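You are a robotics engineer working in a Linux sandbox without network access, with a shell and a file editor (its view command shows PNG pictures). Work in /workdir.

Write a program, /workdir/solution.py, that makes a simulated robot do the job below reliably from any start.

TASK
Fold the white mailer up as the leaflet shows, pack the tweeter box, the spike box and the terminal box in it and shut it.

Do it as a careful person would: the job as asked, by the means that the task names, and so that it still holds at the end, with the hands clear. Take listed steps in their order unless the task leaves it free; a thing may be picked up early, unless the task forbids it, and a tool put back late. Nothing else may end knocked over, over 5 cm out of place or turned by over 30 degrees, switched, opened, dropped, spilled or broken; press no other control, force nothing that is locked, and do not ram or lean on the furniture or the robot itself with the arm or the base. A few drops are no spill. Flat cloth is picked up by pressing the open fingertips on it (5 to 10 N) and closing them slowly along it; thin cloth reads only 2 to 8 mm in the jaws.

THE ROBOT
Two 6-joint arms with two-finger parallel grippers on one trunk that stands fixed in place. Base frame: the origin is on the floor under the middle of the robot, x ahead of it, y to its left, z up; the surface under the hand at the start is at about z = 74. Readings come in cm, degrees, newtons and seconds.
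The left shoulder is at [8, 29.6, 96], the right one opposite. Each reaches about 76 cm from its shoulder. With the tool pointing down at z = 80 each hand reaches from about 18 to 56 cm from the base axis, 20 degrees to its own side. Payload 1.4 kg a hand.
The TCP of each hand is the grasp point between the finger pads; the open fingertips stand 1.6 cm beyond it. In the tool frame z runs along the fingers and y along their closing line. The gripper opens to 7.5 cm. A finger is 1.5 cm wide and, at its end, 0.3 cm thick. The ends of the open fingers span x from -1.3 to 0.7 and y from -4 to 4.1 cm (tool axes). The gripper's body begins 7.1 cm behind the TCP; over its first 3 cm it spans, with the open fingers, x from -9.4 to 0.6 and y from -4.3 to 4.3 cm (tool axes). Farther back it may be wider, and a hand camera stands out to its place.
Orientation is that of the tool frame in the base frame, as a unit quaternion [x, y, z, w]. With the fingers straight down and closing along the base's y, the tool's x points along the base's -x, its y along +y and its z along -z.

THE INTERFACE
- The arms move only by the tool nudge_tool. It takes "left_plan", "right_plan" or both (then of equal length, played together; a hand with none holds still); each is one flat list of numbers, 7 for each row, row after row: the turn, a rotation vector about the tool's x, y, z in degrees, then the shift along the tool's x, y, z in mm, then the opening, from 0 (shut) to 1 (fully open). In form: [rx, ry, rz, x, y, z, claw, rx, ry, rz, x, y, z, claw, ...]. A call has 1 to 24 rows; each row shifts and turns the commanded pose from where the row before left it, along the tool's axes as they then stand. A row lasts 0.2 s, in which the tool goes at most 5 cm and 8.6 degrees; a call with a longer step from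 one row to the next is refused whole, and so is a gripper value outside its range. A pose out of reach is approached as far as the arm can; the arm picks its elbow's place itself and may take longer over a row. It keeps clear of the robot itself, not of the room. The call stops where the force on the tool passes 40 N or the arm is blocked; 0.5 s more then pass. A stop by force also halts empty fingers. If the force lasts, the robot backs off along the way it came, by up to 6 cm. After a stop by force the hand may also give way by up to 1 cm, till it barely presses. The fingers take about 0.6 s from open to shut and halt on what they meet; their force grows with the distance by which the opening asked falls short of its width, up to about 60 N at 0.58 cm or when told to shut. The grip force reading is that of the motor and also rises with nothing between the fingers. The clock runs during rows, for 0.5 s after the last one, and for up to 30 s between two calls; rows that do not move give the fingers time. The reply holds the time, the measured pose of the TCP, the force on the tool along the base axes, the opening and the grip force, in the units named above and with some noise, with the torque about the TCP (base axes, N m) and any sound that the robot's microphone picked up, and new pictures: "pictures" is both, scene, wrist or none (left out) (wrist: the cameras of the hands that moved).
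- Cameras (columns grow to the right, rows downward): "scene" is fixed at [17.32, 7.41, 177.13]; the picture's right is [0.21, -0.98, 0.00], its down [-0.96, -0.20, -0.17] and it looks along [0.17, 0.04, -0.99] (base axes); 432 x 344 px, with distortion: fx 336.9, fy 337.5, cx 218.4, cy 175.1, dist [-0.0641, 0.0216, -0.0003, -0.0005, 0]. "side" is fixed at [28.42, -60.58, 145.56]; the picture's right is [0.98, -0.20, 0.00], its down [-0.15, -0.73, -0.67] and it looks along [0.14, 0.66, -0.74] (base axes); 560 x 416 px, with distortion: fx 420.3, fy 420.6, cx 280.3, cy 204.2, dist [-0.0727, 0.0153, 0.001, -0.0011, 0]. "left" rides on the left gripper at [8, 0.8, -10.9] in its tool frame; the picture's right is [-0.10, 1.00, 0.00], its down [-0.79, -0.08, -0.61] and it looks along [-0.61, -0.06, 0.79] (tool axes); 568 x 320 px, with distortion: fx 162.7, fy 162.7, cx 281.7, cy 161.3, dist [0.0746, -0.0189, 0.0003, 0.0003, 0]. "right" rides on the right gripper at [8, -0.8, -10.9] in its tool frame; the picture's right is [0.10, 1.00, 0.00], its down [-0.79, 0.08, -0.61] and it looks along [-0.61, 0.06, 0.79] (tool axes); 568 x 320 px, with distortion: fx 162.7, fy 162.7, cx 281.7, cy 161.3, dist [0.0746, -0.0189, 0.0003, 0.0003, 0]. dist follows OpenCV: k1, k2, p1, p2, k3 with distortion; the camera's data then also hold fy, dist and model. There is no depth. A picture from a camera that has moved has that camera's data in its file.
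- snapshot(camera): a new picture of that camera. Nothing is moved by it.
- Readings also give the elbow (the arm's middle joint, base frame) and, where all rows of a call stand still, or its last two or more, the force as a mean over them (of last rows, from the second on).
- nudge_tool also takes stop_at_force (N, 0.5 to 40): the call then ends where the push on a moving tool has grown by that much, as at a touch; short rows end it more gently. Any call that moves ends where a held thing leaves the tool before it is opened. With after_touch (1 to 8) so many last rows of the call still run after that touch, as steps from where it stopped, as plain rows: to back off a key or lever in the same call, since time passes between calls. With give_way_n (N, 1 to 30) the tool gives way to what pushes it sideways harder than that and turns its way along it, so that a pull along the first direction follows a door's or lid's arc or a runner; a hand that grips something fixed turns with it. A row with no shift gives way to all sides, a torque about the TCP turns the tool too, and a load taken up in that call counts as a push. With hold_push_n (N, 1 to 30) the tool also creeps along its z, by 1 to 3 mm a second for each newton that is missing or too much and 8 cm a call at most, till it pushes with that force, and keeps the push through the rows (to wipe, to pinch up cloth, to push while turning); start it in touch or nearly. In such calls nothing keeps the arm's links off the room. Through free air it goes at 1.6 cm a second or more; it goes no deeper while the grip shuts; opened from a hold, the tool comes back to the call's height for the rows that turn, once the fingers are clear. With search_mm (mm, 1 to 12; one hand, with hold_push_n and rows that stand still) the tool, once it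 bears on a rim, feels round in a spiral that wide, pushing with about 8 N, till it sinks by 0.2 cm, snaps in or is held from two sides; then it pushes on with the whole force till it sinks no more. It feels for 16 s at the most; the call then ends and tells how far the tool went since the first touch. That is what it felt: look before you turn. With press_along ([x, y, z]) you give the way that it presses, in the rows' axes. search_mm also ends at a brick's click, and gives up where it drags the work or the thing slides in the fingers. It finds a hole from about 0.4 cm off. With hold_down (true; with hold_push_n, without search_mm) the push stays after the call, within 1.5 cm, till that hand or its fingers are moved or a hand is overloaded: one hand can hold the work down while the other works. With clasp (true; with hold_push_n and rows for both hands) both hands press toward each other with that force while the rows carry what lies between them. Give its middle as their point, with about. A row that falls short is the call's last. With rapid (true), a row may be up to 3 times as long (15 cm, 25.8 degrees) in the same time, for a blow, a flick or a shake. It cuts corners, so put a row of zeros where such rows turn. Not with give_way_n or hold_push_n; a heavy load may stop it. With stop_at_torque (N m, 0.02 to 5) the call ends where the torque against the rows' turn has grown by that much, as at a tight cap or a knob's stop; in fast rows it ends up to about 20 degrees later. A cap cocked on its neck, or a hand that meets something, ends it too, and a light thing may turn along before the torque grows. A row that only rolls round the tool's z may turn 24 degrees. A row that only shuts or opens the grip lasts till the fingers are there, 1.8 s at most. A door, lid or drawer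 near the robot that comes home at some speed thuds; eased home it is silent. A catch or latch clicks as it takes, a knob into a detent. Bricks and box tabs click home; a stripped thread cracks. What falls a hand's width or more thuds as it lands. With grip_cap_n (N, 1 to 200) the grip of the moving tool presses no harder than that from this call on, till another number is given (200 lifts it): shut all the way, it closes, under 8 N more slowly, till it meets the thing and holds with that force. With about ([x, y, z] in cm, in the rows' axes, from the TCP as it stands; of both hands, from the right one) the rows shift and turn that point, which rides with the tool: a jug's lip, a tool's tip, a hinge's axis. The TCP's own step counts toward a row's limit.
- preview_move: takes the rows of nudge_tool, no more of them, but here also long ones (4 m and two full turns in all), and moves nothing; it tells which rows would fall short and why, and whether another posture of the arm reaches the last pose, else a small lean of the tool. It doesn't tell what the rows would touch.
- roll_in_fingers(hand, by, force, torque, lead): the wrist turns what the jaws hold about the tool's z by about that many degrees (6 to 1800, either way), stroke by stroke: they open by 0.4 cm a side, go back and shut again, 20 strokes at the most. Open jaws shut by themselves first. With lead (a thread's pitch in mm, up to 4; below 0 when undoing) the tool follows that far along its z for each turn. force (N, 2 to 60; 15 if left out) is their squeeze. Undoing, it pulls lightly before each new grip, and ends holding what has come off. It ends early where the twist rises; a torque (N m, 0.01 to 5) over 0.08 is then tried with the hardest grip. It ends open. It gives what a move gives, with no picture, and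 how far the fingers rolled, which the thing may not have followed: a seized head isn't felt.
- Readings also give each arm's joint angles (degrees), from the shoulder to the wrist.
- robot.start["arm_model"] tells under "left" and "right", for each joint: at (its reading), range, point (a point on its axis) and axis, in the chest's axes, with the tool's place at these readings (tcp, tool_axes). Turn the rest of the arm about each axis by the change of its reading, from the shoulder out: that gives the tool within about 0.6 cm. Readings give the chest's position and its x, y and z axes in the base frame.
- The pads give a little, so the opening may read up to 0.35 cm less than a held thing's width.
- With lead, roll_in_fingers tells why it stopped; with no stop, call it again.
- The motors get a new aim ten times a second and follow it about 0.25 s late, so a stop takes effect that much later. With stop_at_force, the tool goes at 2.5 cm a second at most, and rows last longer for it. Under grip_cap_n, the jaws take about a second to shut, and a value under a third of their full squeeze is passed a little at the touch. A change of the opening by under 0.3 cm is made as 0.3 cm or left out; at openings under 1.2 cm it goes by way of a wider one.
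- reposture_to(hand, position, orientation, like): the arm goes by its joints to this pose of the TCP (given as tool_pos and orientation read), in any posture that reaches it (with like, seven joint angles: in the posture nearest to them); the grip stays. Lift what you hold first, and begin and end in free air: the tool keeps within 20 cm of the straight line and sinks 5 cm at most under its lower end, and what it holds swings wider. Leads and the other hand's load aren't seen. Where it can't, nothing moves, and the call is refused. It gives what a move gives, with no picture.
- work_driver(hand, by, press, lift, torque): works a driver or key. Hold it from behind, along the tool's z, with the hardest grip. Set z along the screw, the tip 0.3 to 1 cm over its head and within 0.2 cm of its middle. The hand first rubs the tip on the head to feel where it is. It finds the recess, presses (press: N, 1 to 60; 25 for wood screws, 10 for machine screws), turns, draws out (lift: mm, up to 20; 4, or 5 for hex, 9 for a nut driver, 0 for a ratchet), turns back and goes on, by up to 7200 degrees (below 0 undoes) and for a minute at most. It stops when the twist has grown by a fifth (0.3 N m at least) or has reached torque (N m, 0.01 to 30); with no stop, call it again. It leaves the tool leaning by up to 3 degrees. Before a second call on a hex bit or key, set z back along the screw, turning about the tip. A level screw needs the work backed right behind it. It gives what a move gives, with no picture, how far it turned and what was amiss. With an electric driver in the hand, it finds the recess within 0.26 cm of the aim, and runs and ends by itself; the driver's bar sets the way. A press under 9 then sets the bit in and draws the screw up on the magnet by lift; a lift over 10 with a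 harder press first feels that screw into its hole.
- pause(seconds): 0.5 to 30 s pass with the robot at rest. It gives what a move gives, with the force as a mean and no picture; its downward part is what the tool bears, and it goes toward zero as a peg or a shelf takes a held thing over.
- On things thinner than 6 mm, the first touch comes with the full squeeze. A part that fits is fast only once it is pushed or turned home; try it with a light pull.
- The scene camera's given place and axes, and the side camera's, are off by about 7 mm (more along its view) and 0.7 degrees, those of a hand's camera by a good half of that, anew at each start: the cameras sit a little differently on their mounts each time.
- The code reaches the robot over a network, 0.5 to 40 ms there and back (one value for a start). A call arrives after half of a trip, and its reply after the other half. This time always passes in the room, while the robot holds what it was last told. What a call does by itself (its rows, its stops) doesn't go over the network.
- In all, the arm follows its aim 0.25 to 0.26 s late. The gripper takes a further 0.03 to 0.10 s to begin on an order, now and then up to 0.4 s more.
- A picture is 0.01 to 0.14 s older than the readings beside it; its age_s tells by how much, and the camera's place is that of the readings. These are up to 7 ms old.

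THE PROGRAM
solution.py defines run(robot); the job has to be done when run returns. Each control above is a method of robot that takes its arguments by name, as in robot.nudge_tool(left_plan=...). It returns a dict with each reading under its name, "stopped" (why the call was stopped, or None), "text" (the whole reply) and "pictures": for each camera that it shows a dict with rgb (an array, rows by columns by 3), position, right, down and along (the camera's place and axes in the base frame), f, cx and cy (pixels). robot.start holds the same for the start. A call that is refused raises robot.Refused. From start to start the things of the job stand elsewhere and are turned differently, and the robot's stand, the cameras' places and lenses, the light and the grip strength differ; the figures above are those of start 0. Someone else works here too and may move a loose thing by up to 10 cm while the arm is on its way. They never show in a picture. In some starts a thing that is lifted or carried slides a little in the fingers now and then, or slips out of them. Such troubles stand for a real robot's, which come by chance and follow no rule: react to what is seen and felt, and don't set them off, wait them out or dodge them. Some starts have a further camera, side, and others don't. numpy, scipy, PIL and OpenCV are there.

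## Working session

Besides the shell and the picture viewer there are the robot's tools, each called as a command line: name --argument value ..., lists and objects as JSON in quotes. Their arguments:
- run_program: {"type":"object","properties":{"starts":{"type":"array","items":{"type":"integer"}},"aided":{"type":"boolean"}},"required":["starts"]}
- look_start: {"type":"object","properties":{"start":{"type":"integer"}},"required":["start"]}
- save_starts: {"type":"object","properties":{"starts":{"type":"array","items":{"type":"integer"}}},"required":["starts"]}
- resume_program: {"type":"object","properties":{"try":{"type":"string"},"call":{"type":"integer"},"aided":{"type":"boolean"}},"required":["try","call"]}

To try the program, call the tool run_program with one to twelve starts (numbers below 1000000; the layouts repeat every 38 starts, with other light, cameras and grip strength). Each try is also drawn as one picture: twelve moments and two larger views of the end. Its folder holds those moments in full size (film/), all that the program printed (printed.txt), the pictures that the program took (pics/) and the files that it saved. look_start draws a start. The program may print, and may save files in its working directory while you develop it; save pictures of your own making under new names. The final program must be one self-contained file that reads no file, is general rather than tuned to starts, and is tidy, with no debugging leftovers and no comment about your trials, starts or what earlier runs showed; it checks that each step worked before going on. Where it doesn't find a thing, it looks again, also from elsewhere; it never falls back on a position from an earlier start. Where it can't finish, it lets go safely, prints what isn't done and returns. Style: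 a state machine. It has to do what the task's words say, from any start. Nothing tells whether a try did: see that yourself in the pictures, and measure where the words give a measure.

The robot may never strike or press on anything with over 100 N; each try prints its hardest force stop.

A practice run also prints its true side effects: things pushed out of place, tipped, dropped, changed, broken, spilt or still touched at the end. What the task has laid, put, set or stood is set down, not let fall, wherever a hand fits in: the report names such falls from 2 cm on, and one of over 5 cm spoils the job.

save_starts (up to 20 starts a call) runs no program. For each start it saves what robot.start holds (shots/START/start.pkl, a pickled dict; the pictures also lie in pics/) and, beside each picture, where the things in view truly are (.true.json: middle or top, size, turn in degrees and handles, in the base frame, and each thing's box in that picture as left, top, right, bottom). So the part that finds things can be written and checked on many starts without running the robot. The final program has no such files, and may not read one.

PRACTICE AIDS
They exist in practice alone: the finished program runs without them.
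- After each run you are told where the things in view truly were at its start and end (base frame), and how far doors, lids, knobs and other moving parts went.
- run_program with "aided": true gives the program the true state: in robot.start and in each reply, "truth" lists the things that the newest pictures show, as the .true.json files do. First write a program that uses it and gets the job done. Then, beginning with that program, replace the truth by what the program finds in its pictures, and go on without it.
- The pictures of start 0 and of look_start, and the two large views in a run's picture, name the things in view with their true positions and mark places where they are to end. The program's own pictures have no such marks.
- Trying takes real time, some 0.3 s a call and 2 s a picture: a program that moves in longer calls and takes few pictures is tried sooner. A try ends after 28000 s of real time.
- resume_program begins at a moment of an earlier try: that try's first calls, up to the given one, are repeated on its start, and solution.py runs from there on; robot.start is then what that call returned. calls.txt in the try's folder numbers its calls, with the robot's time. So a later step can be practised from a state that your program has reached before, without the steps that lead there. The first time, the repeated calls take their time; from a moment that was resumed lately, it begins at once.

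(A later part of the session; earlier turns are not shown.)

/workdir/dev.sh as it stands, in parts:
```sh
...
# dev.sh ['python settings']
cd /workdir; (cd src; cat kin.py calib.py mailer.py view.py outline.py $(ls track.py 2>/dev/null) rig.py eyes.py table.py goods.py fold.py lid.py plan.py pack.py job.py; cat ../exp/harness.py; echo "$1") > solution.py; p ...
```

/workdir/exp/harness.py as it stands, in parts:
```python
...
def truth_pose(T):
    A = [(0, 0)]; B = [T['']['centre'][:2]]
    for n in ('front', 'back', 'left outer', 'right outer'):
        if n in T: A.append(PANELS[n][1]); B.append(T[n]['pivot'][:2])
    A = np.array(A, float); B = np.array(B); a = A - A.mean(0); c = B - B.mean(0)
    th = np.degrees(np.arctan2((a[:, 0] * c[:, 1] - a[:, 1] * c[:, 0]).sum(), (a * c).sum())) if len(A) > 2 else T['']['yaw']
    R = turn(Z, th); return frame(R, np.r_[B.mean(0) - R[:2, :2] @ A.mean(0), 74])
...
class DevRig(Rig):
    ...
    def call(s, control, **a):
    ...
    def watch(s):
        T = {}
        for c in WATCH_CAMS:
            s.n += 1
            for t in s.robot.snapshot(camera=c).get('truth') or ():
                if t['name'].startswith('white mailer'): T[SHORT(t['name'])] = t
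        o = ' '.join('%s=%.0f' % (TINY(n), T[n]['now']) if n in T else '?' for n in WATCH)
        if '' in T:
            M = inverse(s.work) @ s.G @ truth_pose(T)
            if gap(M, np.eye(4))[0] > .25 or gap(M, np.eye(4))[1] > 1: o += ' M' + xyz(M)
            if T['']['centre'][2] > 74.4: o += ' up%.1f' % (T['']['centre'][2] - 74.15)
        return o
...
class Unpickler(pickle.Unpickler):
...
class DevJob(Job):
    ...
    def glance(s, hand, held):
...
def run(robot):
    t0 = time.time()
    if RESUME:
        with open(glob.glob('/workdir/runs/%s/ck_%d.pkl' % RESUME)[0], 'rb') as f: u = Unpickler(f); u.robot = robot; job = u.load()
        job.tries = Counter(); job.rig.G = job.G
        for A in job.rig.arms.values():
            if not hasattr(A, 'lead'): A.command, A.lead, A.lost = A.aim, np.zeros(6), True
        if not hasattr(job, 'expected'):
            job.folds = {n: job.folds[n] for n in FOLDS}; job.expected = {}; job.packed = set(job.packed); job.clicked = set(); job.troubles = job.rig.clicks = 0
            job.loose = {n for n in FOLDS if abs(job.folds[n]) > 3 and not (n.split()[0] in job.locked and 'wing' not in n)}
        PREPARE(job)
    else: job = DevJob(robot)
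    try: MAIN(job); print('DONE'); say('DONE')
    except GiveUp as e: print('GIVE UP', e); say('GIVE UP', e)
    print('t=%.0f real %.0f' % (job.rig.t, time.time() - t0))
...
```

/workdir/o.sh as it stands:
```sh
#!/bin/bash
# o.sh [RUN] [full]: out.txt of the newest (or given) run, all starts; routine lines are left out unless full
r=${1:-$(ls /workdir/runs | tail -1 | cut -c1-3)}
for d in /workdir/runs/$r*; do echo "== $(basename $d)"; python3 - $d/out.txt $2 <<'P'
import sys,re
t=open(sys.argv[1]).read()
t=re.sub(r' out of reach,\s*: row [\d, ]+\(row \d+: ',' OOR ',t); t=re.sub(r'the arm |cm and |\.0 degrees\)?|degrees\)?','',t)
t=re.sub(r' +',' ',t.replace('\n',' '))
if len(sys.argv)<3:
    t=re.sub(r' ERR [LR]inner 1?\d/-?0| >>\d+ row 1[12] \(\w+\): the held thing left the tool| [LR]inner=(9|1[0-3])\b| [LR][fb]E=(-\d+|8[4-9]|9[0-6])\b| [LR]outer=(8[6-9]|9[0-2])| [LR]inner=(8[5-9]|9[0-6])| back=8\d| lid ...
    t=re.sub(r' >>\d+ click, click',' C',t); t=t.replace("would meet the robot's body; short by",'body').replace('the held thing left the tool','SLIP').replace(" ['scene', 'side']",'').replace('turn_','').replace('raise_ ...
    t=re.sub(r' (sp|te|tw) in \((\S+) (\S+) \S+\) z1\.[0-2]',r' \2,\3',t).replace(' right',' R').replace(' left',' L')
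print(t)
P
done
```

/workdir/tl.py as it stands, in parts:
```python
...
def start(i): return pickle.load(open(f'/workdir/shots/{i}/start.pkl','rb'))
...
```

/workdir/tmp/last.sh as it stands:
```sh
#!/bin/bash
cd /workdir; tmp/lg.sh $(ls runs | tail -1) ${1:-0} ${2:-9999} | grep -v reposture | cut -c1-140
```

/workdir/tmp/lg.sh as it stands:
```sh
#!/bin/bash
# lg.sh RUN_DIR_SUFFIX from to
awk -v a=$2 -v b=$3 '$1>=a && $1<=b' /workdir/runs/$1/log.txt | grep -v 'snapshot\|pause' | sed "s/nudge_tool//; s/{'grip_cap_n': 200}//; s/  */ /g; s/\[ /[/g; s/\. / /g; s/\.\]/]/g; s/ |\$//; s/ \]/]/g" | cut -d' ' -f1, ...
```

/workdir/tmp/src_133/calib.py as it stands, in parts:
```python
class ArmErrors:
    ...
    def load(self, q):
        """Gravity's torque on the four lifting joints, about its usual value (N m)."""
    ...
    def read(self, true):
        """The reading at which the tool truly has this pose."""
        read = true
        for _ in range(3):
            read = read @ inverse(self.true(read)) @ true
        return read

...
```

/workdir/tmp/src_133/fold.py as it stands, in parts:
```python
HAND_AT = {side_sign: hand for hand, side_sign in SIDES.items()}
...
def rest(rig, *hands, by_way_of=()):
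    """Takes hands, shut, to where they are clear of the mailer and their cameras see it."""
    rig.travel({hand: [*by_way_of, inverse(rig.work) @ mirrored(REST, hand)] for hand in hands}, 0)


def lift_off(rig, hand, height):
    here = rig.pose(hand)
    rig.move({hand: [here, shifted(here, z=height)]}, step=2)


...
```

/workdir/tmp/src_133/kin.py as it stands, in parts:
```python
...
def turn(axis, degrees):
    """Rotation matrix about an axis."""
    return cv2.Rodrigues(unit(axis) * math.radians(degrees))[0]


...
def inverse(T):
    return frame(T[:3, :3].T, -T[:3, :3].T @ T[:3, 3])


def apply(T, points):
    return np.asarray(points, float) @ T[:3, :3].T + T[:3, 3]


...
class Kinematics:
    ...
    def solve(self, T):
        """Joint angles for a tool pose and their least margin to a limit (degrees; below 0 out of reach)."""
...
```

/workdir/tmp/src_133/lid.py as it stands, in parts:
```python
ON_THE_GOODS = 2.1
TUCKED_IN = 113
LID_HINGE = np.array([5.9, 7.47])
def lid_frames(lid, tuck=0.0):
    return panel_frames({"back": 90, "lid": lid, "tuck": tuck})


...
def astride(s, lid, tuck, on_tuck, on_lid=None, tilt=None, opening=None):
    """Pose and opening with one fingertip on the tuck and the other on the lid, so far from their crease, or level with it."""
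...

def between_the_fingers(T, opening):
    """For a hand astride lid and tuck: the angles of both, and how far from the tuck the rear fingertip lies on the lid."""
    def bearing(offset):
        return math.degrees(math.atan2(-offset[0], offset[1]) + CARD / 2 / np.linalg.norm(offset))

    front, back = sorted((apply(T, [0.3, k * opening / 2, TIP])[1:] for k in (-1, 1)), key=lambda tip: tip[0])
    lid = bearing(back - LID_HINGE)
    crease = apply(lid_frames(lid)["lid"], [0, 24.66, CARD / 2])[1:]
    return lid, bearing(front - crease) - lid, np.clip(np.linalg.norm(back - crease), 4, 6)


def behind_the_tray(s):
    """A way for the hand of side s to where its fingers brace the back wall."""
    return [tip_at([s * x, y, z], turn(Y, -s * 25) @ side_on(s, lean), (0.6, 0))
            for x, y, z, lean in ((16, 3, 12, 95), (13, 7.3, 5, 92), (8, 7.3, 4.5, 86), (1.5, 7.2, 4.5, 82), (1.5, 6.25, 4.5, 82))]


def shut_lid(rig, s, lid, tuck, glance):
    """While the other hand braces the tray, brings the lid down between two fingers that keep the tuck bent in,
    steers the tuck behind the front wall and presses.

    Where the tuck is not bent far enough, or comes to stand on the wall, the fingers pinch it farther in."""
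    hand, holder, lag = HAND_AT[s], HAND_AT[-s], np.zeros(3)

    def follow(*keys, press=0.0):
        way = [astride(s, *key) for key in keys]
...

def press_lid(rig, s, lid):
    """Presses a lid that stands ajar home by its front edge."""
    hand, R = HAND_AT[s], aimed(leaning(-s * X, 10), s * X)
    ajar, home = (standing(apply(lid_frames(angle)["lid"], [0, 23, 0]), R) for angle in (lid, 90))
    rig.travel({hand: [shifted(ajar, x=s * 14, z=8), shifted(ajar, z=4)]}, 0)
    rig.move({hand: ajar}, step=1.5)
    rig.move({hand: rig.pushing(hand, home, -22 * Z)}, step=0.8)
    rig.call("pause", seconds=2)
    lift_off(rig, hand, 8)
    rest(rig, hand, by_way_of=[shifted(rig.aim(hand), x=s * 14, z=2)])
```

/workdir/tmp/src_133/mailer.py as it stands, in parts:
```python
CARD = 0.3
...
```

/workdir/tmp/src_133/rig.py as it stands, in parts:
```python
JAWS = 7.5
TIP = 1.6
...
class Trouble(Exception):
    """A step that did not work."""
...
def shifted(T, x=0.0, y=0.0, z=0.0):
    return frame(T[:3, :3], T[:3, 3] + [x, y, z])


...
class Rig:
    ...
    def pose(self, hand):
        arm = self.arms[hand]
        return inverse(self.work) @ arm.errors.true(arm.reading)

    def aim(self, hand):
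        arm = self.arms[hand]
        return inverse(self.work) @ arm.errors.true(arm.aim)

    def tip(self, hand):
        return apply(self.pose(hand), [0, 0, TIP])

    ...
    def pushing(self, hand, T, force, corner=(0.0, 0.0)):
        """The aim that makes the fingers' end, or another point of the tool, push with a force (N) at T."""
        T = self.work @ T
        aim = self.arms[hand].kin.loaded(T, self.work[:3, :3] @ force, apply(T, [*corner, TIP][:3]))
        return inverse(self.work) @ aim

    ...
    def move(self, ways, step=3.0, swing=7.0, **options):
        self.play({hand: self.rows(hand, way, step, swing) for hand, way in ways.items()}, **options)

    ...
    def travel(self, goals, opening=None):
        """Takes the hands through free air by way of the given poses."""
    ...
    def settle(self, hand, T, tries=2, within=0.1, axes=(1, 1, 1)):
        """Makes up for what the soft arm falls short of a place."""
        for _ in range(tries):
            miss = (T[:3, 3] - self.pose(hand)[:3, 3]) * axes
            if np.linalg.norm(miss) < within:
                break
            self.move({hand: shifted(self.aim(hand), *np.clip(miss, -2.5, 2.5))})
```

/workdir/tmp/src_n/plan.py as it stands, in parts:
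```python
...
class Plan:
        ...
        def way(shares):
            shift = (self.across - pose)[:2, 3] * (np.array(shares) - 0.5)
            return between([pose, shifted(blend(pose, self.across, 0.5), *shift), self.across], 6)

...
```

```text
truly, at the start (base frame, cm): white mailer middle [30.6, 6.2, 74.1], turned -103.0 degrees; tweeter box middle [30.4, 35.2, 74.9], turned -170.0 degrees; white mailer inside top [31.0, 6.1, 74.3], turned -103.0 degrees; spike box middle [29.9, -34.7, 74.8], turned 53.0 degrees; terminal box middle [44.1, -20.0, 74.8], turned 127.0 degrees; white mailer left outer wall middle [33.9, 19.8, 74.1], turned to -0.0 degrees (shut 90.0, open 0.0); white mailer right back ear middle [36.9, -8.3, 74.1], turned to 0.0 degrees (shut 90.0, open 0.0); white mailer right inner wall middle [25.6, -15.2, 74.1], turned to 0.0 degrees (shut 90.0, open 0.0); white mailer left front ear middle [24.4, 20.6, 74.1], turned to -0.0 degrees (shut 90.0, open 0.0); white mailer right wall top middle [26.5, -11.3, 74.1], turned to 0.0 degrees (shut 90.0, open 0.0); white mailer front wall middle [21.4, 8.4, 74.1], turned to -0.0 degrees (shut 90.0, open 0.0); white mailer left wall top middle [34.8, 23.7, 74.1], turned to 0.0 degrees (shut 90.0, open 0.0); white mailer left back ear middle [42.7, 16.3, 74.1], turned to 0.0 degrees (shut 90.0, open 0.0); white mailer back wall middle [39.9, 3.9, 74.1], turned to -0.0 degrees (shut 90.0, open 0.0); white mailer right outer wall middle [27.4, -7.5, 74.1], turned to -0.0 degrees (shut 90.0, open 0.0); white mailer right lid wing middle [46.3, -9.8, 74.1], turned to 0.0 degrees (shut 90.0, open 0.0)
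truly, at the end (base frame, cm): white mailer middle [37.6, -24.8, 74.5], turned 178.0 degrees; tweeter box middle [37.6, -27.8, 75.4], turned 178.0 degrees; white mailer inside top [37.6, -25.2, 74.6], turned 178.0 degrees; spike box middle [43.4, -27.1, 75.3], turned -92.0 degrees; terminal box middle [31.9, -26.9, 75.3], turned 88.0 degrees; white mailer tuck flap middle [37.5, -29.7, 96.1], turned to 2.8 degrees (shut 90.0, open 0.0); white mailer lid middle [37.4, -30.7, 87.1], turned to 9.8 degrees (shut 90.0, open 0.0); white mailer right lid wing middle [28.5, -27.7, 86.9], turned to 93.7 degrees (shut 90.0, open 0.0); white mailer left lid wing middle [46.6, -28.3, 86.9], turned to 92.4 degrees (shut 90.0, open 0.0); white mailer right wall top middle [27.6, -24.9, 81.8], turned to 78.8 degrees (shut 90.0, open 0.0); white mailer back wall middle [37.4, -31.0, 77.8], turned to 88.9 degrees (shut 90.0, open 0.0); white mailer left wall top middle [47.6, -25.6, 81.8], turned to 84.3 degrees (shut 90.0, open 0.0); white mailer right inner wall middle [28.0, -24.7, 78.3], turned to 100.6 degrees (shut 90.0, open 0.0); white mailer right back ear middle [27.5, -28.0, 77.9], turned to 89.5 degrees (shut 90.0, open 0.0); white mailer right outer wall middle [27.3, -24.6, 78.1], turned to 89.7 degrees (shut 90.0, open 0.0); white mailer front wall middle [37.8, -19.1, 78.4], turned to 89.7 degrees (shut 90.0, open 0.0)
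truly, parts that move: white mailer left outer wall turns from 90 (shut) to 0 (open) degrees: -0 at the start, -0 to 90.4 on the way, 89.6 at the end; white mailer right back ear turns from 90 (shut) to 0 (open) degrees: 0 at the start, -72.6 to 156.8 on the way, 89.5 at the end; white mailer right inner wall turns from 90 (shut) to 0 (open) degrees: 0 at the start, -0.5 to 130.9 on the way, 100.6 at the end; white mailer left front ear turns from 90 (shut) to 0 (open) degrees: -0 at the start, -35.3 to 155.3 on the way, 89.5 at the end; white mailer right wall top turns from 90 (shut) to 0 (open) degrees: 0 at the start, -1.1 to 81.5 on the way, 78.8 at the end; white mailer front wall turns from 90 (shut) to 0 (open) degrees: -0 at the start, -0 to 149.2 on the way, 89.7 at the end; white mailer left wall top turns from 90 (shut) to 0 (open) degrees: 0 at the start, -0.5 to 86.3 on the way, 84.3 at the end; white mailer left back ear turns from 90 (shut) to 0 (open) degrees: 0 at the start, -72.6 to 155.2 on the way, 89.5 at the end
Traceback (most recent call last):
  File "solution.py", line 2470, in run
    try: MAIN(job); print('DONE'); say('DONE')
         ~~~~^^^^^
  File "solution.py", line 2473, in <lambda>
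    HIDE_SIDE = False; WATCH = (); WATCH_CAMS = ('scene',); COUNT_PREVIEWS = True; RESUME = None; STOP_AT = (); LAST_CALL = 1200; PREPARE = lambda job: None; MAIN = lambda job: job.run()
                                                                                                                                                                                 ~~~~~~~^^
  File "solution.py", line 2024, in run
    self.enter(name, arguments)
    ~~~~~~~~~~^^^^^^^^^^^^^^^^^
  File "solution.py", line 2410, in enter
    Job.enter(s, name, args)
    ~~~~~~~~~^^^^^^^^^^^^^^^
  File "solution.py", line 2035, in enter
    self.look()
    ~~~~~~~~~^^
  File "solution.py", line 2414, in look
    s.rig.truth = {}; old = dict(s.boxes); was = set(s.packed); Job.look(s); o = ''
                                                                ~~~~~~~~^^^
  File "solution.py", line 2098, in look
    self.look_from(lookout)
    ~~~~~~~~~~~~~~^^^^^^^^^
  File "solution.py", line 2115, in look_from
    self.rig.travel({hand: inverse(self.rig.work) @ mirrored(lookout, hand) for hand in HANDS}, 0)
    ~~~~~~~~~~~~~~~^^^^^^^^^^^^^^^^^^^^^^^^^^^^^^^^^^^^^^^^^^^^^^^^^^^^^^^^^^^^^^^^^^^^^^^^^^^^^^^
  File "solution.py", line 1014, in travel
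    self.play({hand: self.swing_rows(hand, way if isinstance(way, list) else [way], opening) for hand, way in goals.items()}, 0)
    ~~~~~~~~~^^^^^^^^^^^^^^^^^^^^^^^^^^^^^^^^^^^^^^^^^^^^^^^^^^^^^^^^^^^^^^^^^^^^^^^^^^^^^^^^^^^^^^^^^^^^^^^^^^^^^^^^^^^^^^^^^^^
  File "solution.py", line 972, in play
    raise Trouble(why)
<run_path>.Trouble: stopped in row 1 (right hand): the held thing left the tool
```

```bash
cd /workdir && ./o.sh
```

```text
== 133_start42
#0 survey table 14.5 -34.5 73.5 (36.0 -3.0 0) (29.9 17.4 -66) ['scene'] #78 park spike R (60.0 -29.0 1) #136 park terminal R (31.0 -31.0 -2) #161 blank moved to (36.3 -2.6 1) #179 rfront front=16 #199 rback lid=7 #218 sback sp MISSEEN (61.9 -30.4 -88) true (60.1 -29.0 2) sp now (61.9 -30.4 -88) #248 park spike R (60.0 -29.0 1) park: the spike box has moved >>254 R OOR can't take that pose from this posture; short by 0.8 0 #265 sfront #286 slide #302 ears R #329 ears L #356 roll R C #394 roll L C #431 pack spike -5.5,0.5 #458 pack terminal 5.3,0.6 #483 pack tweeter -0.3,-0.0 #508 bend_tuck tuck=52 #527 wing L Lwing=91 #541 wing R Rwing=94 #555 shut G 88(100)/56,88 M(0.1 0.4 0) G 97(119)/59,100 M(0.2 0.8 2) G 96(116)/54,96 M(0.1 0.8 2) lid=56 tuck=43 Lwing=109 moved (-0.0 0.7 3) ERR Lwing 109/91 GIVE UP the tuck has come down outside the front wall t=912 real 1506 
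== 133_start43
#0 survey table 22.5 -39.5 67.5 (40.0 -3.0 0) (39.0 8.2 -121) ['scene'] #71 park spike R (59.0 -33.0 -3) #109 park terminal R (31.0 -35.0 -11) #132 blank moved to (40.4 -4.9 -7) #151 rfront front=16 #170 rback lid=10 #189 sback #213 sfront #233 slide ERR RbE -30/-40 #249 ears R #276 ears L #303 roll R C #337 roll L C #371 pack spike -5.9,0.6 #399 pack terminal 5.3,0.2 #424 pack tweeter -0.2,0.4 #449 bend_tuck tuck=55 #467 wing L Lwing=94 #481 wing R Rwing=94 #495 shut G 109(110)/46,109 M(0.1 0.0 -0) lid=90 tuck=90 DONE t=869 real 1483 
== 133_start47
#0 survey table 15.5 -39.5 68.5 (36.0 -3.0 0) (35.4 2.2 -40) #92 park spike R (31.0 -36.0 -14) #130 park terminal R (59.0 -33.0 -3) #170 park tweeter L (42.0 46.0 24) >>179 row 4 (left): SLIP park: the tweeter box is not in the fingers #208 park tweeter L (42.0 46.0 24) #232 blank moved to (36.6 -2.3 1) #251 rfront front=17 #272 rback lid=10 #292 sback #317 sfront #338 slide #354 ears R #382 ears L #410 roll R C #445 roll L C #482 pack spike -5.4,0.0 #510 pack terminal 5.5,0.1 #537 pack tweeter -0.4,0.2 #562 bend_tuck tuck=54 #581 wing L Lwing=91 #596 wing R Rwing=95 #611 shut G 93(93)/56,93 M(0.1 -0.0 0) G 95(106)/55,96 M(0.1 0.4 2) G 105(114)/52,105 M(0.1 0.5 3) lid=90 tuck=85 moved (0.2 0.3 3) DONE t=939 real 1618 
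== 133_start68
#0 survey table 27.5 -49.5 58.5 (40.0 -3.0 0) (41.2 -1.5 -81) #58 draw spike >>61 row 19 (right): was blocked (hand on something outside) sp now (66.3 -42.9 -81) #89 park tweeter L (55.0 35.0 6) >>100 row 1 (left): SLIP park: stopped in row 1 (left hand): SLIP #127 park tweeter L (55.0 35.0 6) #151 draw spike sp now (61.1 -42.8 -68) #168 blank moved to (40.0 0.6 -3) #190 blank moved (0.4 -3.3 5) #209 rfront front=17 #230 rback lid=11 #252 sback #278 sfront #301 slide moved (-0.3 -0.5 0) #319 ears R #348 ears L #376 roll R C #414 roll L C #453 pack spike -5.9,0.2 #482 pack terminal >>484 R OOR can't take that pose from this posture; short by 0.5 1 5.3,0.2 #510 pack tweeter -0.4,0.1 #535 bend_tuck tuck=55 #554 wing L Lwing=93 #569 wing R Rwing=97 #584 shut G 113(115)/42,114 M(0.2 0.0 -0) lid=91 tuck=85 DONE t=972 real 1627 
== 133_start71
#0 survey table 22.5 -39.5 68.5 (40.0 -3.0 0) (39.9 6.8 -112) tw MISSEEN (28.0 39.9 -70) true (27.7 40.9 -70) #85 park spike R (59.0 -33.0 -3) tw MISSEEN (27.9 39.9 -70) true (27.7 40.9 -70) #123 park terminal R (31.0 -35.0 -11) tw MISSEEN (27.9 39.9 -71) true (27.7 40.9 -70) #148 blank moved to (40.4 -2.0 1) #168 rfront front=18 #188 rback lid=10 #208 sback #233 sfront #254 slide #270 ears R #298 ears L #326 roll R C #365 roll L C #403 pack spike -5.8,0.4 #431 pack terminal 5.4,-0.4 #458 pack tweeter -0.4,0.2 #484 bend_tuck tuck=52 #505 wing L Lwing=92 #520 wing R Rwing=94 #535 shut G 103(105)/50,102 M(0.2 0.1 -0) G 109(114)/51,109 M(0.2 0.1 -0) lid=91 tuck=85 DONE t=893 real 1583 
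== 133_start73
#0 survey table 14.5 -49.5 58.5 (36.0 -3.0 0) (29.1 2.1 -99) ['scene'] #122 park tweeter L (42.0 46.0 24) #192 blank moved to (35.5 -2.2 -16) #257 blank moved to (35.9 -2.7 -0) #322 rfront front=18 #388 rback lid=7 #454 sback #525 sfront #592 slide moved (-0.3 -0.8 0) #650 ears R #722 ears L #790 roll R C #873 roll L C #914 park spike R (34.0 -25.0 10) #940 pack spike -5.6,0.7 #967 pack terminal 5.6,0.4 #992 pack tweeter -0.4,0.3 #1015 bend_tuck tuck=53 #1034 wing L Lwing=95 #1048 wing R Rwing=91 #1062 shut G 105(106)/47,104 M(0.0 -0.1 0) G 109(115)/49,108 M(0.1 0.3 0) lid=91 tuck=84 DONE t=979 real 1625 
== 133_start76
#0 survey table 14.5 -38.5 68.5 (36.0 -3.0 0) (26.3 12.8 -56) ['scene'] #79 park spike R (31.0 -33.0 -7) #116 park terminal R (59.0 -32.0 -2) #140 blank moved to (36.4 -2.9 2) #158 rfront front=17 #178 rback lid=5 #197 sback #221 sfront #241 slide #257 ears R #284 ears L #311 roll R C #349 roll L C #387 pack spike -5.8,0.7 #414 pack terminal 5.4,0.8 #438 pack tweeter 0.0,0.0 #463 bend_tuck tuck=55 #481 wing L Lwing=95 #495 wing R Rwing=95 #509 shut G 108(105)/50,107 M(0.1 0.0 -0) G 109(107)/50,107 M(0.1 0.1 0) lid=90 tuck=86 DONE t=890 real 1539 
== 133_start77
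#0 survey table 27.5 -49.5 58.5 (40.0 -3.0 0) (35.8 -1.9 -86) ['scene'] #72 park spike R (55.0 -34.0 -5) #97 blank moved to (40.0 -0.2 -2) #117 rfront front=18 #136 rback lid=9 #155 sback sp MISSEEN (53.4 -35.4 -90) true (55.1 -34.0 176) sp now (53.4 -35.4 -90) #179 sfront sp MISSEEN (53.4 -35.4 -90) true (55.1 -34.0 176) #199 slide sp now (55.0 -33.4 -2) #214 ears R #241 ears L #268 roll R C #305 roll L LfE=97 LbE=101 Louter=49 Linner=58 #345 roll L C #370 pack spike -5.7,0.4 #397 pack terminal 5.3,0.2 #423 pack tweeter -0.3,0.1 #447 bend_tuck tuck=56 #465 wing L Lwing=97 #479 wing R Rwing=96 #494 shut G 114(111)/34,114 M(0.1 -0.2 1) lid=90 tuck=86 DONE t=922 real 1568 
== 133_start78
#0 survey table 14.5 -54.5 53.5 (36.0 -3.0 0) (29.4 -2.4 -64) ['scene'] #72 park spike R (43.0 -45.0 -22) #103 park tweeter L (32.0 44.0 -62) #128 blank moved to (36.4 -2.4 1) #146 rfront front=16 #165 rback lid=7 #184 sback #208 sfront #228 slide ERR RbE -30/-39 #259 park terminal R (30.0 -45.0 -32) ERR RbE -30/-39 #283 ears R #310 ears L #337 roll R C #371 roll L C #408 pack spike -5.8,-0.1 #436 pack terminal 5.3,0.4 #462 pack tweeter -0.3,-0.3 #487 bend_tuck tuck=54 #505 wing L Lwing=94 #520 wing R Rwing=95 #535 shut G 96(100)/50,96 M(0.2 -0.0 -0) G 113(117)/50,113 M(0.2 0.1 -0) lid=91 tuck=85 DONE t=907 real 1551 
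== 133_start79
#0 survey table 21.5 -33.5 73.5 (40.0 -3.0 0) (37.8 15.3 -106) #81 park spike R (60.0 -29.0 1) #120 park terminal L (58.0 40.0 11) park: the terminal box has moved #156 park terminal L (41.0 49.0 28) #181 blank >>182 R OOR body 1.4 0 moved to (40.8 -2.5 3) #202 rfront front=18 #222 rback lid=10 #242 sback #267 sfront #289 slide #306 ears R ERR LbE -26/-36 #334 ears L #362 roll R C #401 roll L C #440 pack spike -5.7,0.4 #468 pack terminal 5.6,-0.1 #495 pack tweeter 0.0,0.2 #521 bend_tuck tuck=53 #540 wing L Lwing=95 #555 wing R Rwing=91 #570 shut G 112(113)/40,112 M(0.2 -0.1 -0) lid=91 tuck=85 DONE t=923 real 1521 
== 133_start82
#0 survey table 21.5 -44.5 63.5 (40.0 -3.0 0) (46.1 3.5 -144) #73 park spike R (31.0 -39.0 -20) >>82 row 4 (right): SLIP park: the spike box is not in the fingers #107 park spike R (31.0 -39.0 -20) #144 park terminal R (55.0 -36.0 -7) #170 blank moved to (38.9 3.4 -17) #191 blank moved to (40.0 -2.3 0) #209 rfront front=18 #229 rback lid=8 #249 sback te MISSEEN (55.9 -35.8 -7) true (54.8 -35.9 -7) #274 sfront #295 slide #323 park spike R (30.0 -40.0 -23) te MISSEEN (55.9 -35.8 -7) true (54.8 -35.9 -7) #349 ears R te MISSEEN (55.9 -35.8 -7) true (54.8 -35.9 -7) #377 ears L #405 roll R >>427 row 3 (right): SLIP C #446 roll L >>468 row 4 (left): SLIP C #487 pack spike -6.0,0.2 #515 pack terminal 5.1,0.4 #541 pack tweeter -0.3,0.5 #566 bend_tuck tuck=53 #585 wing L Lwing=93 #600 wing R Rwing=93 #615 shut G 114(117)/42,113 M(-0.0 0.0 -0) lid=90 tuck=91 DONE t=997 real 1678 
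== 133_start83
#0 survey table 14.5 -45.5 63.5 (36.0 -3.0 0) (30.3 5.8 -103) #80 park terminal R (55.0 -34.0 -5) #119 park tweeter L (40.0 46.0 25) park: the tweeter box has moved #150 park tweeter L (40.0 46.0 25) #175 blank moved to (35.6 -1.7 -19) #194 blank moved to (36.6 -2.1 2) #213 rfront front=17 #234 rback lid=10 #254 sback #280 sfront #301 slide #317 ears R #345 ears L #373 roll R #398 roll R ERR Rinner 11/-1 C #432 roll L C #471 pack spike -5.7,0.4 #499 pack terminal 5.5,0.1 #525 pack tweeter >>537 row 10 (left): SLIP pack: stopped in row 10 (left hand): SLIP tw now (39.4 27.6 80) #548 pack tweeter -0.2,0.3 #573 bend_tuck tuck=56 #592 wing L Lwing=93 #607 wing R Rwing=97 #622 shut G 117(121)/27,126 M(0.1 -0.4 0) G 120(126)/42,132 M(0.1 -0.4 0) G 120(119)/32,130 M(0.2 -1.7 -1) NOT SEEN False NOT SEEN True >>659 row 1 (right): SLIP 
```

```bash
cd /workdir && for s in 42:555 83:622 47:611 77:494 79:570; do echo == $s; tmp/lg.sh 133_start${s%:*} ${s#*:} 9999 | grep -v reposture | cut -c1-140 | head -24; done
```

```text
== 42:555
556 l [-1.4 7.6 4.8] z [64 -8] aim [-1.4 7.8 4.5] F [-0 -0 0] g 0.0 | 
557 l [-1.5 6.7 4.1] z [64 -8] aim [-1.4 6.8 4.5] F [-0 2 -1] g 0.0 | 
558 l [-1.5 6.9 4.4] z [64 -8] aim [-1.4 7 4.5] F [0 -3 1] g 0.0 | 
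559 r [4.2 10.7 24.6] z [-40 4] aim [4.3 10.4 24.5] F [2 -3 -2] g 7.5 | 
560 r [1.8 10 23.3] z [-40 3] aim [1.8 10.1 23.4] F [2 -5 -2] g 7.5 | 
561 r [1.2 4.8 18.7] z [-41 -6] aim [1.3 5.1 17.7] F [1 -1 2] g 7.5 | 
562 r [1.2 -1.9 11.4] z [-15 -3] aim [1.4 -0.5 10.9] F [1 -2 4] g 6.0 | 
566 r [1.5 -1.4 11.3] z [-14 1] aim [1.2 0.9 11.5] F [-1 -2 2] g 4.9 | 
570 r [1.5 -1.3 12.3] z [-14 1] aim [0.8 1.2 12.3] F [2 -5 2] g 4.6 | 
574 r [1.3 -1.4 12.7] z [-13 1] aim [0.4 1.1 12.7] F [3 -4 2] g 4.1 | 
575 r [1.3 -2.5 10.6] z [-14 6] aim [0.6 -0.9 10.7] F [0 -1 4] g 3.7 | 
576 r [1.3 -3.3 8.2] z [-13 14] aim [1.4 -3 8] F [-0 1 0] g 4.7 | 
577 r [1.1 -3.5 9.3] z [-14 -10] aim [1 -3.6 8.8] F [0 -3 2] g 7.5 | 
578 r [0.8 -3.7 8.8] z [-14 -11] aim [1 -4.3 7.6] F [0 1 6] g 7.5 | 
579 r [0.9 -4 8.5] z [-14 -11] aim [2.5 -6.5 4.6] F [-0 1 17] g 7.5 | 
581 r [1.1 -3.7 18.1] z [-13 -11] aim [0.9 -4 18.5] F [3 -3 -1] g 7.5 | 
582 r [29.4 -5.6 19.3] z [0 10] aim [29.5 -5.5 19.4] F [-1 2 -0] g 0.0 | 
583 l [-28.6 -3.8 19.4] z [1 10] aim [-28.5 -3.9 19.4] F [1 1 0] g 0.0 | 
== 83:622
623 l [-1.3 7.6 4.4] z [64 -8] aim [-1.4 7.8 4.5] F [-0 -4 0] g 0.0 | 
624 l [-1.4 6.6 4.1] z [64 -8] aim [-1.4 6.8 4.5] F [0 3 -2] g 0.0 | 
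625 l [-1.5 7 4.3] z [64 -8] aim [-1.4 7.1 4.5] F [-0 -3 2] g 0.0 | 
626 r [4.2 10.1 24.4] z [-40 3] aim [4.3 10.4 24.4] F [2 -4 -2] g 7.5 | 
627 r [1.8 10.4 23.3] z [-40 4] aim [1.8 10.6 23.3] F [0 1 0] g 7.5 | 
628 r [1.1 5.5 19.1] z [-41 -5] aim [1.3 5.2 17.8] F [2 -0 2] g 7.5 | 
629 r [0.8 -0.1 12.1] z [-16 1] aim [1.4 -0.5 10.9] F [-0 0 4] g 5.9 | 
633 r [0.7 -0.6 10.4] z [-17 10] aim [1.6 -2.3 8.6] F [-0 2 5] g 6.0 | 
634 r [0.7 -0.5 9.5] z [-17 12] aim [2.3 -3.8 6.6] F [1 1 7] g 6.2 | 
638 r [0.8 -1 9.8] z [-17 12] aim [1.6 -3.1 8.6] F [1 0 3] g 6.1 | 
639 r [0.9 -1.2 9.5] z [-16 13] aim [2.5 -5.1 6.3] F [1 1 10] g 6.3 | 
643 r [1.1 -2 10.1] z [-16 9] aim [1.6 -3.3 8.6] F [0 1 4] g 6.4 | 
644 r [1.2 -2 9.6] z [-15 13] aim [2.8 -5.6 6] F [0 -1 14] g 6.1 | 
645 r [1.3 -2.1 9.6] z [-15 13] aim [3.2 -6.6 5.3] F [0 -0 15] g 6.1 | 
646 r [1.4 -2.3 9.4] z [-14 14] aim [4 -8.2 4.3] F [2 -1 18] g 6.1 | 
647 r [1.4 -1.4 11] z [-15 -5] aim [2 -3.6 7.6] F [-0 -1 12] g 7.5 | 
648 r [1.2 -1.4 11] z [-15 -5] aim [2 -4.3 6.4] F [-0 -0 18] g 7.5 | 
649 r [1.4 -1.5 10.3] z [-14 -5] aim [3.5 -6.5 3.4] F [1 -0 26] g 7.5 | 
651 r [1.5 1.2 18.9] z [-14 -1] aim [1.5 1.3 19.1] F [1 -4 -1] g 7.5 | 
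652 r [28.6 -3.8 19.5] z [-1 11] aim [28.9 -4.5 19.4] F [-1 2 -0] g 5.9 | 
653 l [-29.1 -4.5 19.5] z [0 10] aim [-29.1 -4.5 19.4] F [-1 1 0] g 0.0 | 
659 l [-29.1 -4.6 19.4] z [0 10] aim [-29.1 -4.5 19.4] F [-0 -0 -0] g 0.0 | r [29.6 -4.1 20.7] z [2 13] aim [28.9 -4.5 19.4] F [0 -1 2] g 0.
== 47:611
612 l [-1.5 7.8 4.6] z [64 -8] aim [-1.4 7.8 4.5] F [-1 -4 1] g 0.0 | 
613 l [-1.6 6.7 3.9] z [64 -8] aim [-1.4 6.8 4.5] F [0 2 -2] g 0.0 | 
614 r [4.2 10.4 24.5] z [-40 4] aim [4.3 10.5 24.5] F [-0 -3 -2] g 7.5 | 
615 r [1.7 10.6 23.7] z [-40 4] aim [1.8 10.7 23.6] F [2 -3 0] g 7.5 | 
616 r [1.4 4.9 18.8] z [-41 -6] aim [1.3 5.2 17.8] F [2 -3 2] g 7.5 | 
617 r [1.4 -2.2 11.3] z [-15 -4] aim [1.4 -0.5 10.9] F [-1 -2 4] g 6.0 | 
621 r [1.6 -1.7 11.7] z [-15 -2] aim [1.1 0.7 11.8] F [2 -3 2] g 5.5 | 
625 r [1.5 -1.4 12.1] z [-14 1] aim [0.5 1.1 12.3] F [-0 -1 2] g 4.7 | 
629 r [1.2 -1.4 12.6] z [-13 1] aim [0.1 0.9 12.7] F [2 -2 3] g 4.3 | 
630 r [1.2 -2.1 11.2] z [-13 6] aim [0.3 -1 10.9] F [1 -2 4] g 4.2 | 
631 r [1 -2.8 8.9] z [-13 13] aim [1 -2.8 8.2] F [-0 0 2] g 4.9 | 
632 r [0.9 -3.3 9.4] z [-14 -10] aim [0.6 -3.6 9] F [1 -2 2] g 7.5 | 
633 r [0.7 -3.5 8.4] z [-14 -11] aim [0.6 -4.3 7.8] F [0 1 3] g 7.5 | 
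634 r [0.8 -3.8 8] z [-13 -11] aim [2.1 -6.5 4.8] F [1 1 13] g 7.5 | 
636 r [1.1 -3.6 17.6] z [-13 -11] aim [0.8 -3.8 18] F [1 -0 -0] g 7.5 | 
637 r [29 -5.1 19.4] z [0 10] aim [28.9 -5.1 19.4] F [-1 2 -0] g 0.0 | 
638 l [-29 -4.1 19.5] z [0 10] aim [-29.1 -4 19.4] F [-1 -1 -1] g 0.0 | 
== 77:494
495 l [-1.3 7.7 4.5] z [64 -8] aim [-1.4 7.8 4.5] F [-0 -2 0] g 0.0 | 
496 l [-1.5 6.7 4.3] z [64 -8] aim [-1.4 6.8 4.5] F [1 3 -1] g 0.0 | 
497 r [4.1 10.4 24.4] z [-40 4] aim [4.3 10.3 24.4] F [-0 3 2] g 7.5 | 
498 r [1.6 10.1 23.9] z [-40 4] aim [1.8 10.2 23.4] F [-0 1 1] g 7.5 | 
499 r [1.2 5.2 18.9] z [-41 -5] aim [1.3 5.1 17.8] F [-0 1 3] g 7.5 | 
500 r [0.9 -0.8 12.5] z [-16 -0] aim [1.4 -0.5 10.9] F [-0 -1 5] g 5.9 | 
504 r [0.8 -1.9 10.9] z [-17 7] aim [1.6 -2.1 9] F [0 -1 6] g 5.7 | 
505 r [0.9 -2.8 8.9] z [-16 11] aim [2.3 -3.6 6.7] F [0 -1 7] g 5.6 | 
506 r [1.1 -3.3 8.5] z [-16 -10] aim [2 -3.6 7.6] F [1 -1 2] g 7.5 | 
507 r [0.9 -3.3 8.1] z [-16 -10] aim [2 -4.3 6.4] F [-0 2 8] g 7.5 | 
508 r [1 -3.6 7.9] z [-15 -10] aim [3.5 -6.5 3.5] F [-1 2 18] g 7.5 | 
510 r [1.2 -3.7 17.7] z [-14 -11] aim [1 -3.6 17.9] F [2 -2 0] g 7.5 | 
511 r [28.8 -4.4 19.5] z [0 10] aim [28.9 -4.3 19.4] F [1 1 1] g 0.0 | 
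512 l [-29.1 -4.5 19.4] z [0 10] aim [-29.1 -4.3 19.4] F [-0 1 0] g 0.0 | 
== 79:570
571 l [-1.4 7.8 4.4] z [64 -8] aim [-1.4 7.8 4.5] F [-1 -3 1] g 0.0 | 
572 l [-1.6 6.7 3.8] z [64 -8] aim [-1.4 6.8 4.5] F [0 2 -1] g 0.0 | 
573 r [4.1 10.4 24.7] z [-40 4] aim [4.3 10.2 24.6] F [-0 -0 -1] g 7.5 | 
574 r [1.7 9.8 23.3] z [-40 3] aim [1.8 10 23.4] F [2 -3 -0] g 7.5 | 
575 r [1.1 4.5 18.6] z [-41 -6] aim [1.3 4.8 17.6] F [0 -2 2] g 7.5 | 
576 r [0.9 -0.9 12.1] z [-16 -1] aim [1.4 -0.5 10.9] F [1 -2 3] g 5.8 | 
580 r [0.8 -1.3 10.4] z [-17 8] aim [1.6 -1.8 8.9] F [1 -1 6] g 5.7 | 
581 r [0.9 -2.3 8.5] z [-16 8] aim [2.3 -3.1 6.6] F [2 -3 6] g 6.2 | 
582 r [1 -2.8 8.6] z [-16 -9] aim [2 -3.6 7.5] F [1 -1 2] g 7.5 | 
583 r [0.7 -2.9 8] z [-17 -9] aim [2 -4.3 6.4] F [-1 3 9] g 7.5 | 
584 r [0.8 -3.2 7.8] z [-16 -9] aim [3.6 -6.5 3.3] F [1 2 17] g 7.5 | 
586 r [1 -3 17.3] z [-15 -9] aim [0.8 -3.2 17.8] F [-0 -1 -1] g 7.5 | 
587 r [30.5 -4.6 19.4] z [-0 10] aim [30.5 -4.6 19.4] F [-1 2 1] g 0.0 | 
588 l [-27.5 -4.4 19.4] z [0 10] aim [-27.5 -4.4 19.4] F [0 1 1] g 0.0 | 
```

View /workdir/runs/133_start83/film.png

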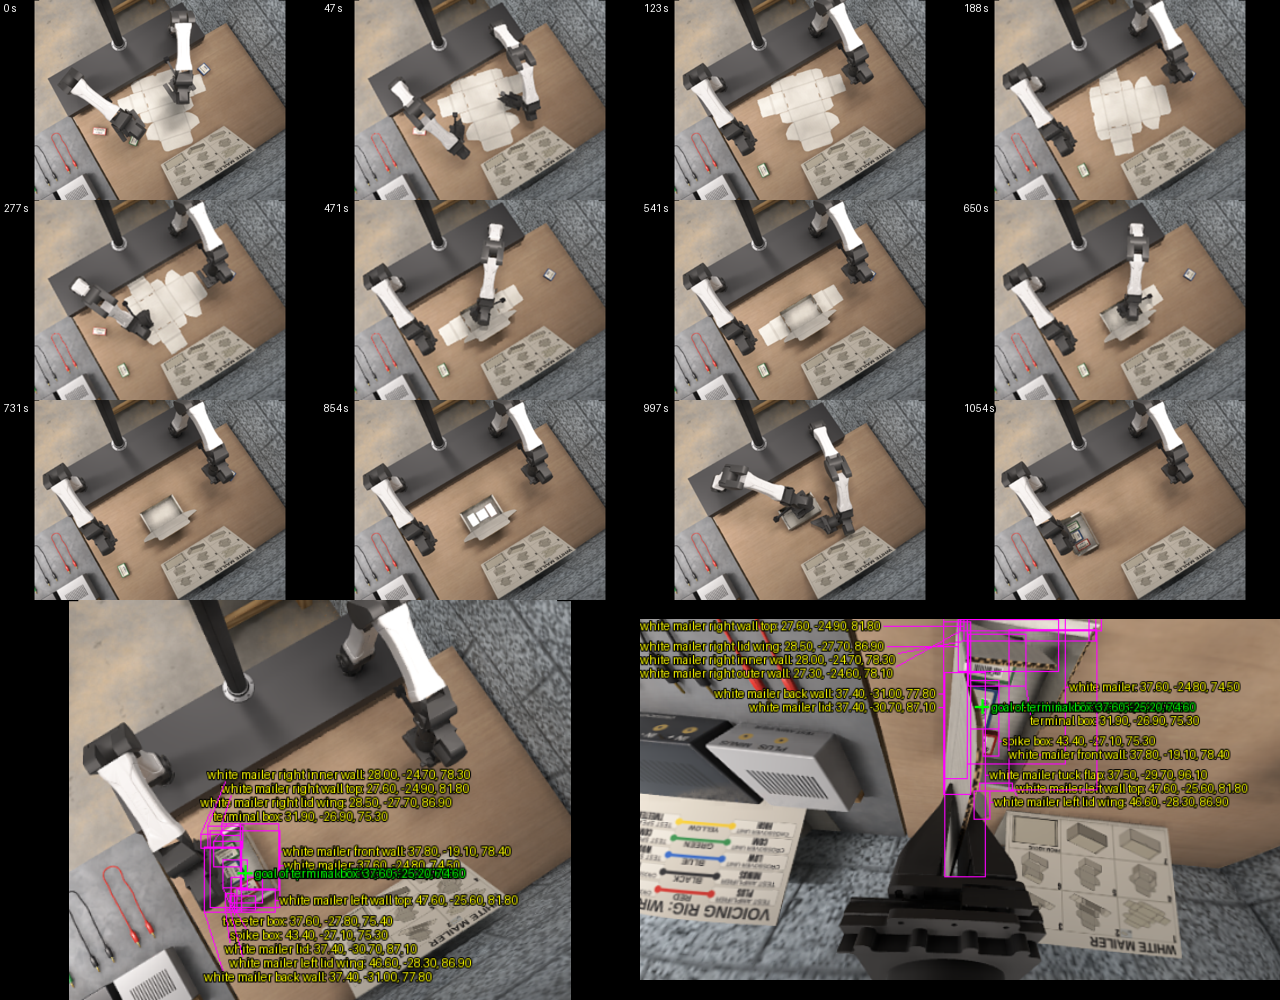

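```bash
cd /workdir && python3 - <<'P'
p='src/lid.py'; t=open(p).read()
old=t[t.index('def shut_lid('):t.index('def press_lid')]
new='''class Astride:
    """A hand with one finger on the tuck and one on the lid. It learns the force with which the card pushes it off its way."""

    def __init__(self, rig, s):
        self.rig, self.s, self.hand = rig, s, HAND_AT[s]
        self.force = np.zeros(3)

    def row(self, key, force):
        T, opening = astride(self.s, *key)
        return self.rig.pushing(self.hand, T, force), opening

    def follow(self, *keys, press=0.0):
        self.rig.move({self.hand: [self.row(key, -press * (Z + 0.2 * Y)) for key in keys]}, step=1.2)

    def steer(self, *keys, tries=3):
        for key in keys:
            turned = turn(X, key[0])
            place, *pushed = (apply(self.row(key, force)[0], [0, 0, TIP]) for force in (0 * X, X, Y, Z))
            for _ in range(tries):
                self.rig.move({self.hand: self.row(key, turned @ self.force)}, step=1.2)
                miss = place - self.rig.tip(self.hand)
                more = 0.7 * np.linalg.solve((np.array(pushed) - place).T, miss)
                self.force = turned.T @ np.clip(turned @ self.force + more, [-2, -3, -13], [2, 5, 2])
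                if np.linalg.norm(miss[1:]) < 0.35:
                    break

    def angles(self, off=0.0):
        """The angles of lid and tuck if both lie against the fingertips, and the hand is so far off along the mailer's y."""
        def bearing(offset):
            return math.degrees(math.atan2(-offset[0], offset[1]) + CARD / 2 / np.linalg.norm(offset))

        T, half = shifted(self.rig.pose(self.hand), y=-off), self.rig.arms[self.hand].opening / 2
        front, back = sorted((apply(T, [0.3, k * half, TIP])[1:] for k in (-1, 1)), key=lambda tip: tip[0])
        lid = bearing(back - LID_HINGE)
        return lid, bearing(front - apply(lid_frames(lid)["lid"], [0, 24.66, CARD / 2])[1:]) - lid


def shut_lid(rig, s, lid, tuck, glance):
    """While the other hand braces the tray, brings the lid down between two fingers that keep the tuck bent in,
    steers the tuck behind the front wall and presses. If the tuck will not go in, it lets the lid rise again."""
    hand, holder, fingers = HAND_AT[s], HAND_AT[-s], Astride(rig, s)
    over = [(lid, tuck, 4.8, None, 5, JAWS), (lid + 7, (tuck + 100) / 2, 5, None, -2, JAWS), (lid + 12, 100, 5, None, -8, JAWS)]
    forward = [(5, 110, 4.8, 2.5), (13, 113, 4.8, 3.4), (21, 115, 4.8, 4.2), (29, 116, 4.8, 4.9), (36, 116, 4.7, 5.4), (42, 116, 4.6, 5.7)]
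    behind = shifted(astride(s, *over[0])[0], y=1.5, z=0.7)
    way_in = [shifted(behind, x=s * 14, y=-3, z=2), shifted(behind, x=s * 3, z=1)]
    *way, braced = behind_the_tray(-s)

    def bent_in():
        bend = 116
        for _ in range(4):
            short = TUCKED_IN - glance(hand, {off: fingers.angles(off) for off in np.arange(-0.8, 1.3, 0.1)})
            if -6 < short < 3.5:
                return bend
            bend += np.clip(0.8 * short, -6, 8)
            fingers.steer((42, bend, 4.6, 5.7))
        return None

    rig.travel({holder: way}, 0)
    rig.move({holder: braced}, step=0.6)
    rig.settle(holder, braced, 1, 0.15, Y)
    rig.travel({hand: way_in}, JAWS)
    rig.settle(hand, behind, 1, 0.3)
    fingers.follow(*over[:2])
    fingers.steer(over[2], *forward)
    if bend := bent_in():
        fingers.steer((49, bend, 4.4, 5.7), (56, bend, 4, 5.6), tries=2)
        fingers.steer((63, bend - 8, 3.3, 5.5), tries=1)
        fingers.steer((72, 100, 2.6, 5.4), tries=4)
    if fingers.angles()[0] < 67:
        fingers.follow(*(over + forward)[::-1])
        rest(rig, hand, by_way_of=way_in[::-1])
        rest(rig, holder, by_way_of=way[::-1])
        raise Trouble("the tuck would not go in")
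    fingers.follow((73, 100, 4, 6, 2, 6.6), (76, 100, 4, 6, -10, JAWS), press=5)
    fingers.follow((82, 90, 4, 5.7, -12, JAWS), (90, 90, 4, 5.5, -12, JAWS), press=5)
    fingers.follow((90, 90, 4, 5.5, -12, JAWS), press=16)
    rig.call("pause", seconds=2)
    lift_off(rig, hand, 10)
    rest(rig, hand, by_way_of=[shifted(rig.aim(hand), x=s * 14, z=2)])
    rest(rig, holder, by_way_of=way[::-1])


'''
t=t.replace(old,new)
old=t[t.index('def between_the_fingers'):t.index('def behind_the_tray')]
t=t.replace(old,'').replace('TUCKED_IN = 113','TUCKED_IN = 114')
open(p,'w').write(t)
p='exp/harness.py'; t=open(p).read()
t=t.replace("""        with open(glob.glob('/workdir/runs/%s/ck_%d.pkl' % RESUME)[0], 'rb') as f: u = Unpickler(f); u.robot = robot; job = u.load()
""","""        jobs = []
        for moment in RESUME if isinstance(RESUME, list) else [RESUME]:
            with open(glob.glob('/workdir/runs/%s/ck_%d.pkl' % moment)[0], 'rb') as f: u = Unpickler(f); u.robot = robot; jobs.append(u.load())
        job = min(jobs, key=lambda j: abs(j.rig.t - robot.start['time_s']) + np.abs(j.rig.arms['left'].reading[:3, 3] - robot.start['left_tool_pos']).sum())
""")
t=t.replace("""        if '' in T:
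            M = inverse(s.work) @ s.G @ truth_pose(T)
""","""        if 'lid' in T and 'tuck' in T and s.arms['right'].opening > 2:
            c = apply(lid_frames(T['lid']['now'])['lid'], [0, 24.66, 0])[1:]; Mi = inverse(s.G @ truth_pose(T)) @ s.work if '' in T else np.eye(4)
            f, b = sorted((apply(Mi @ s.pose('right'), [0.3, k * s.arms['right'].opening / 2, TIP])[1:] for k in (-1, 1)), key=lambda p: p[0])
            o += ' a%.1f b%.1f d%.1f' % (np.linalg.norm(f - c), np.linalg.norm(b - c), np.linalg.norm(f - LID_HINGE))
        if '' in T:
            M = inverse(s.work) @ s.G @ truth_pose(T)
""")
open(p,'w').write(t)
P
cat > tmp/sh2.sh <<'E'
#!/bin/bash
cd /workdir; ./dev.sh "RESUME=[('129_start72',525),('133_start42',555),('133_start83',622),('133_start47',611),('133_start77',494)]; WATCH=('lid','tuck'); WATCH_CAMS=('scene','right')
$1"
E
chmod +x tmp/sh2.sh; tmp/sh2.sh; sed -i 's/cut -c1-140/sed -E "s# g ([0-9.]+) \\| # g\\1 #; s#lid=##; s# tuck=#,#" | cut -c1-150/' tmp/last.sh; cat tmp/last.sh
```

```text
#!/bin/bash
cd /workdir; tmp/lg.sh $(ls runs | tail -1) ${1:-0} ${2:-9999} | grep -v reposture | sed -E "s# g ([0-9.]+) \| # g\1 #; s#lid=##; s# tuck=#,#" | cut -c1-150
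```

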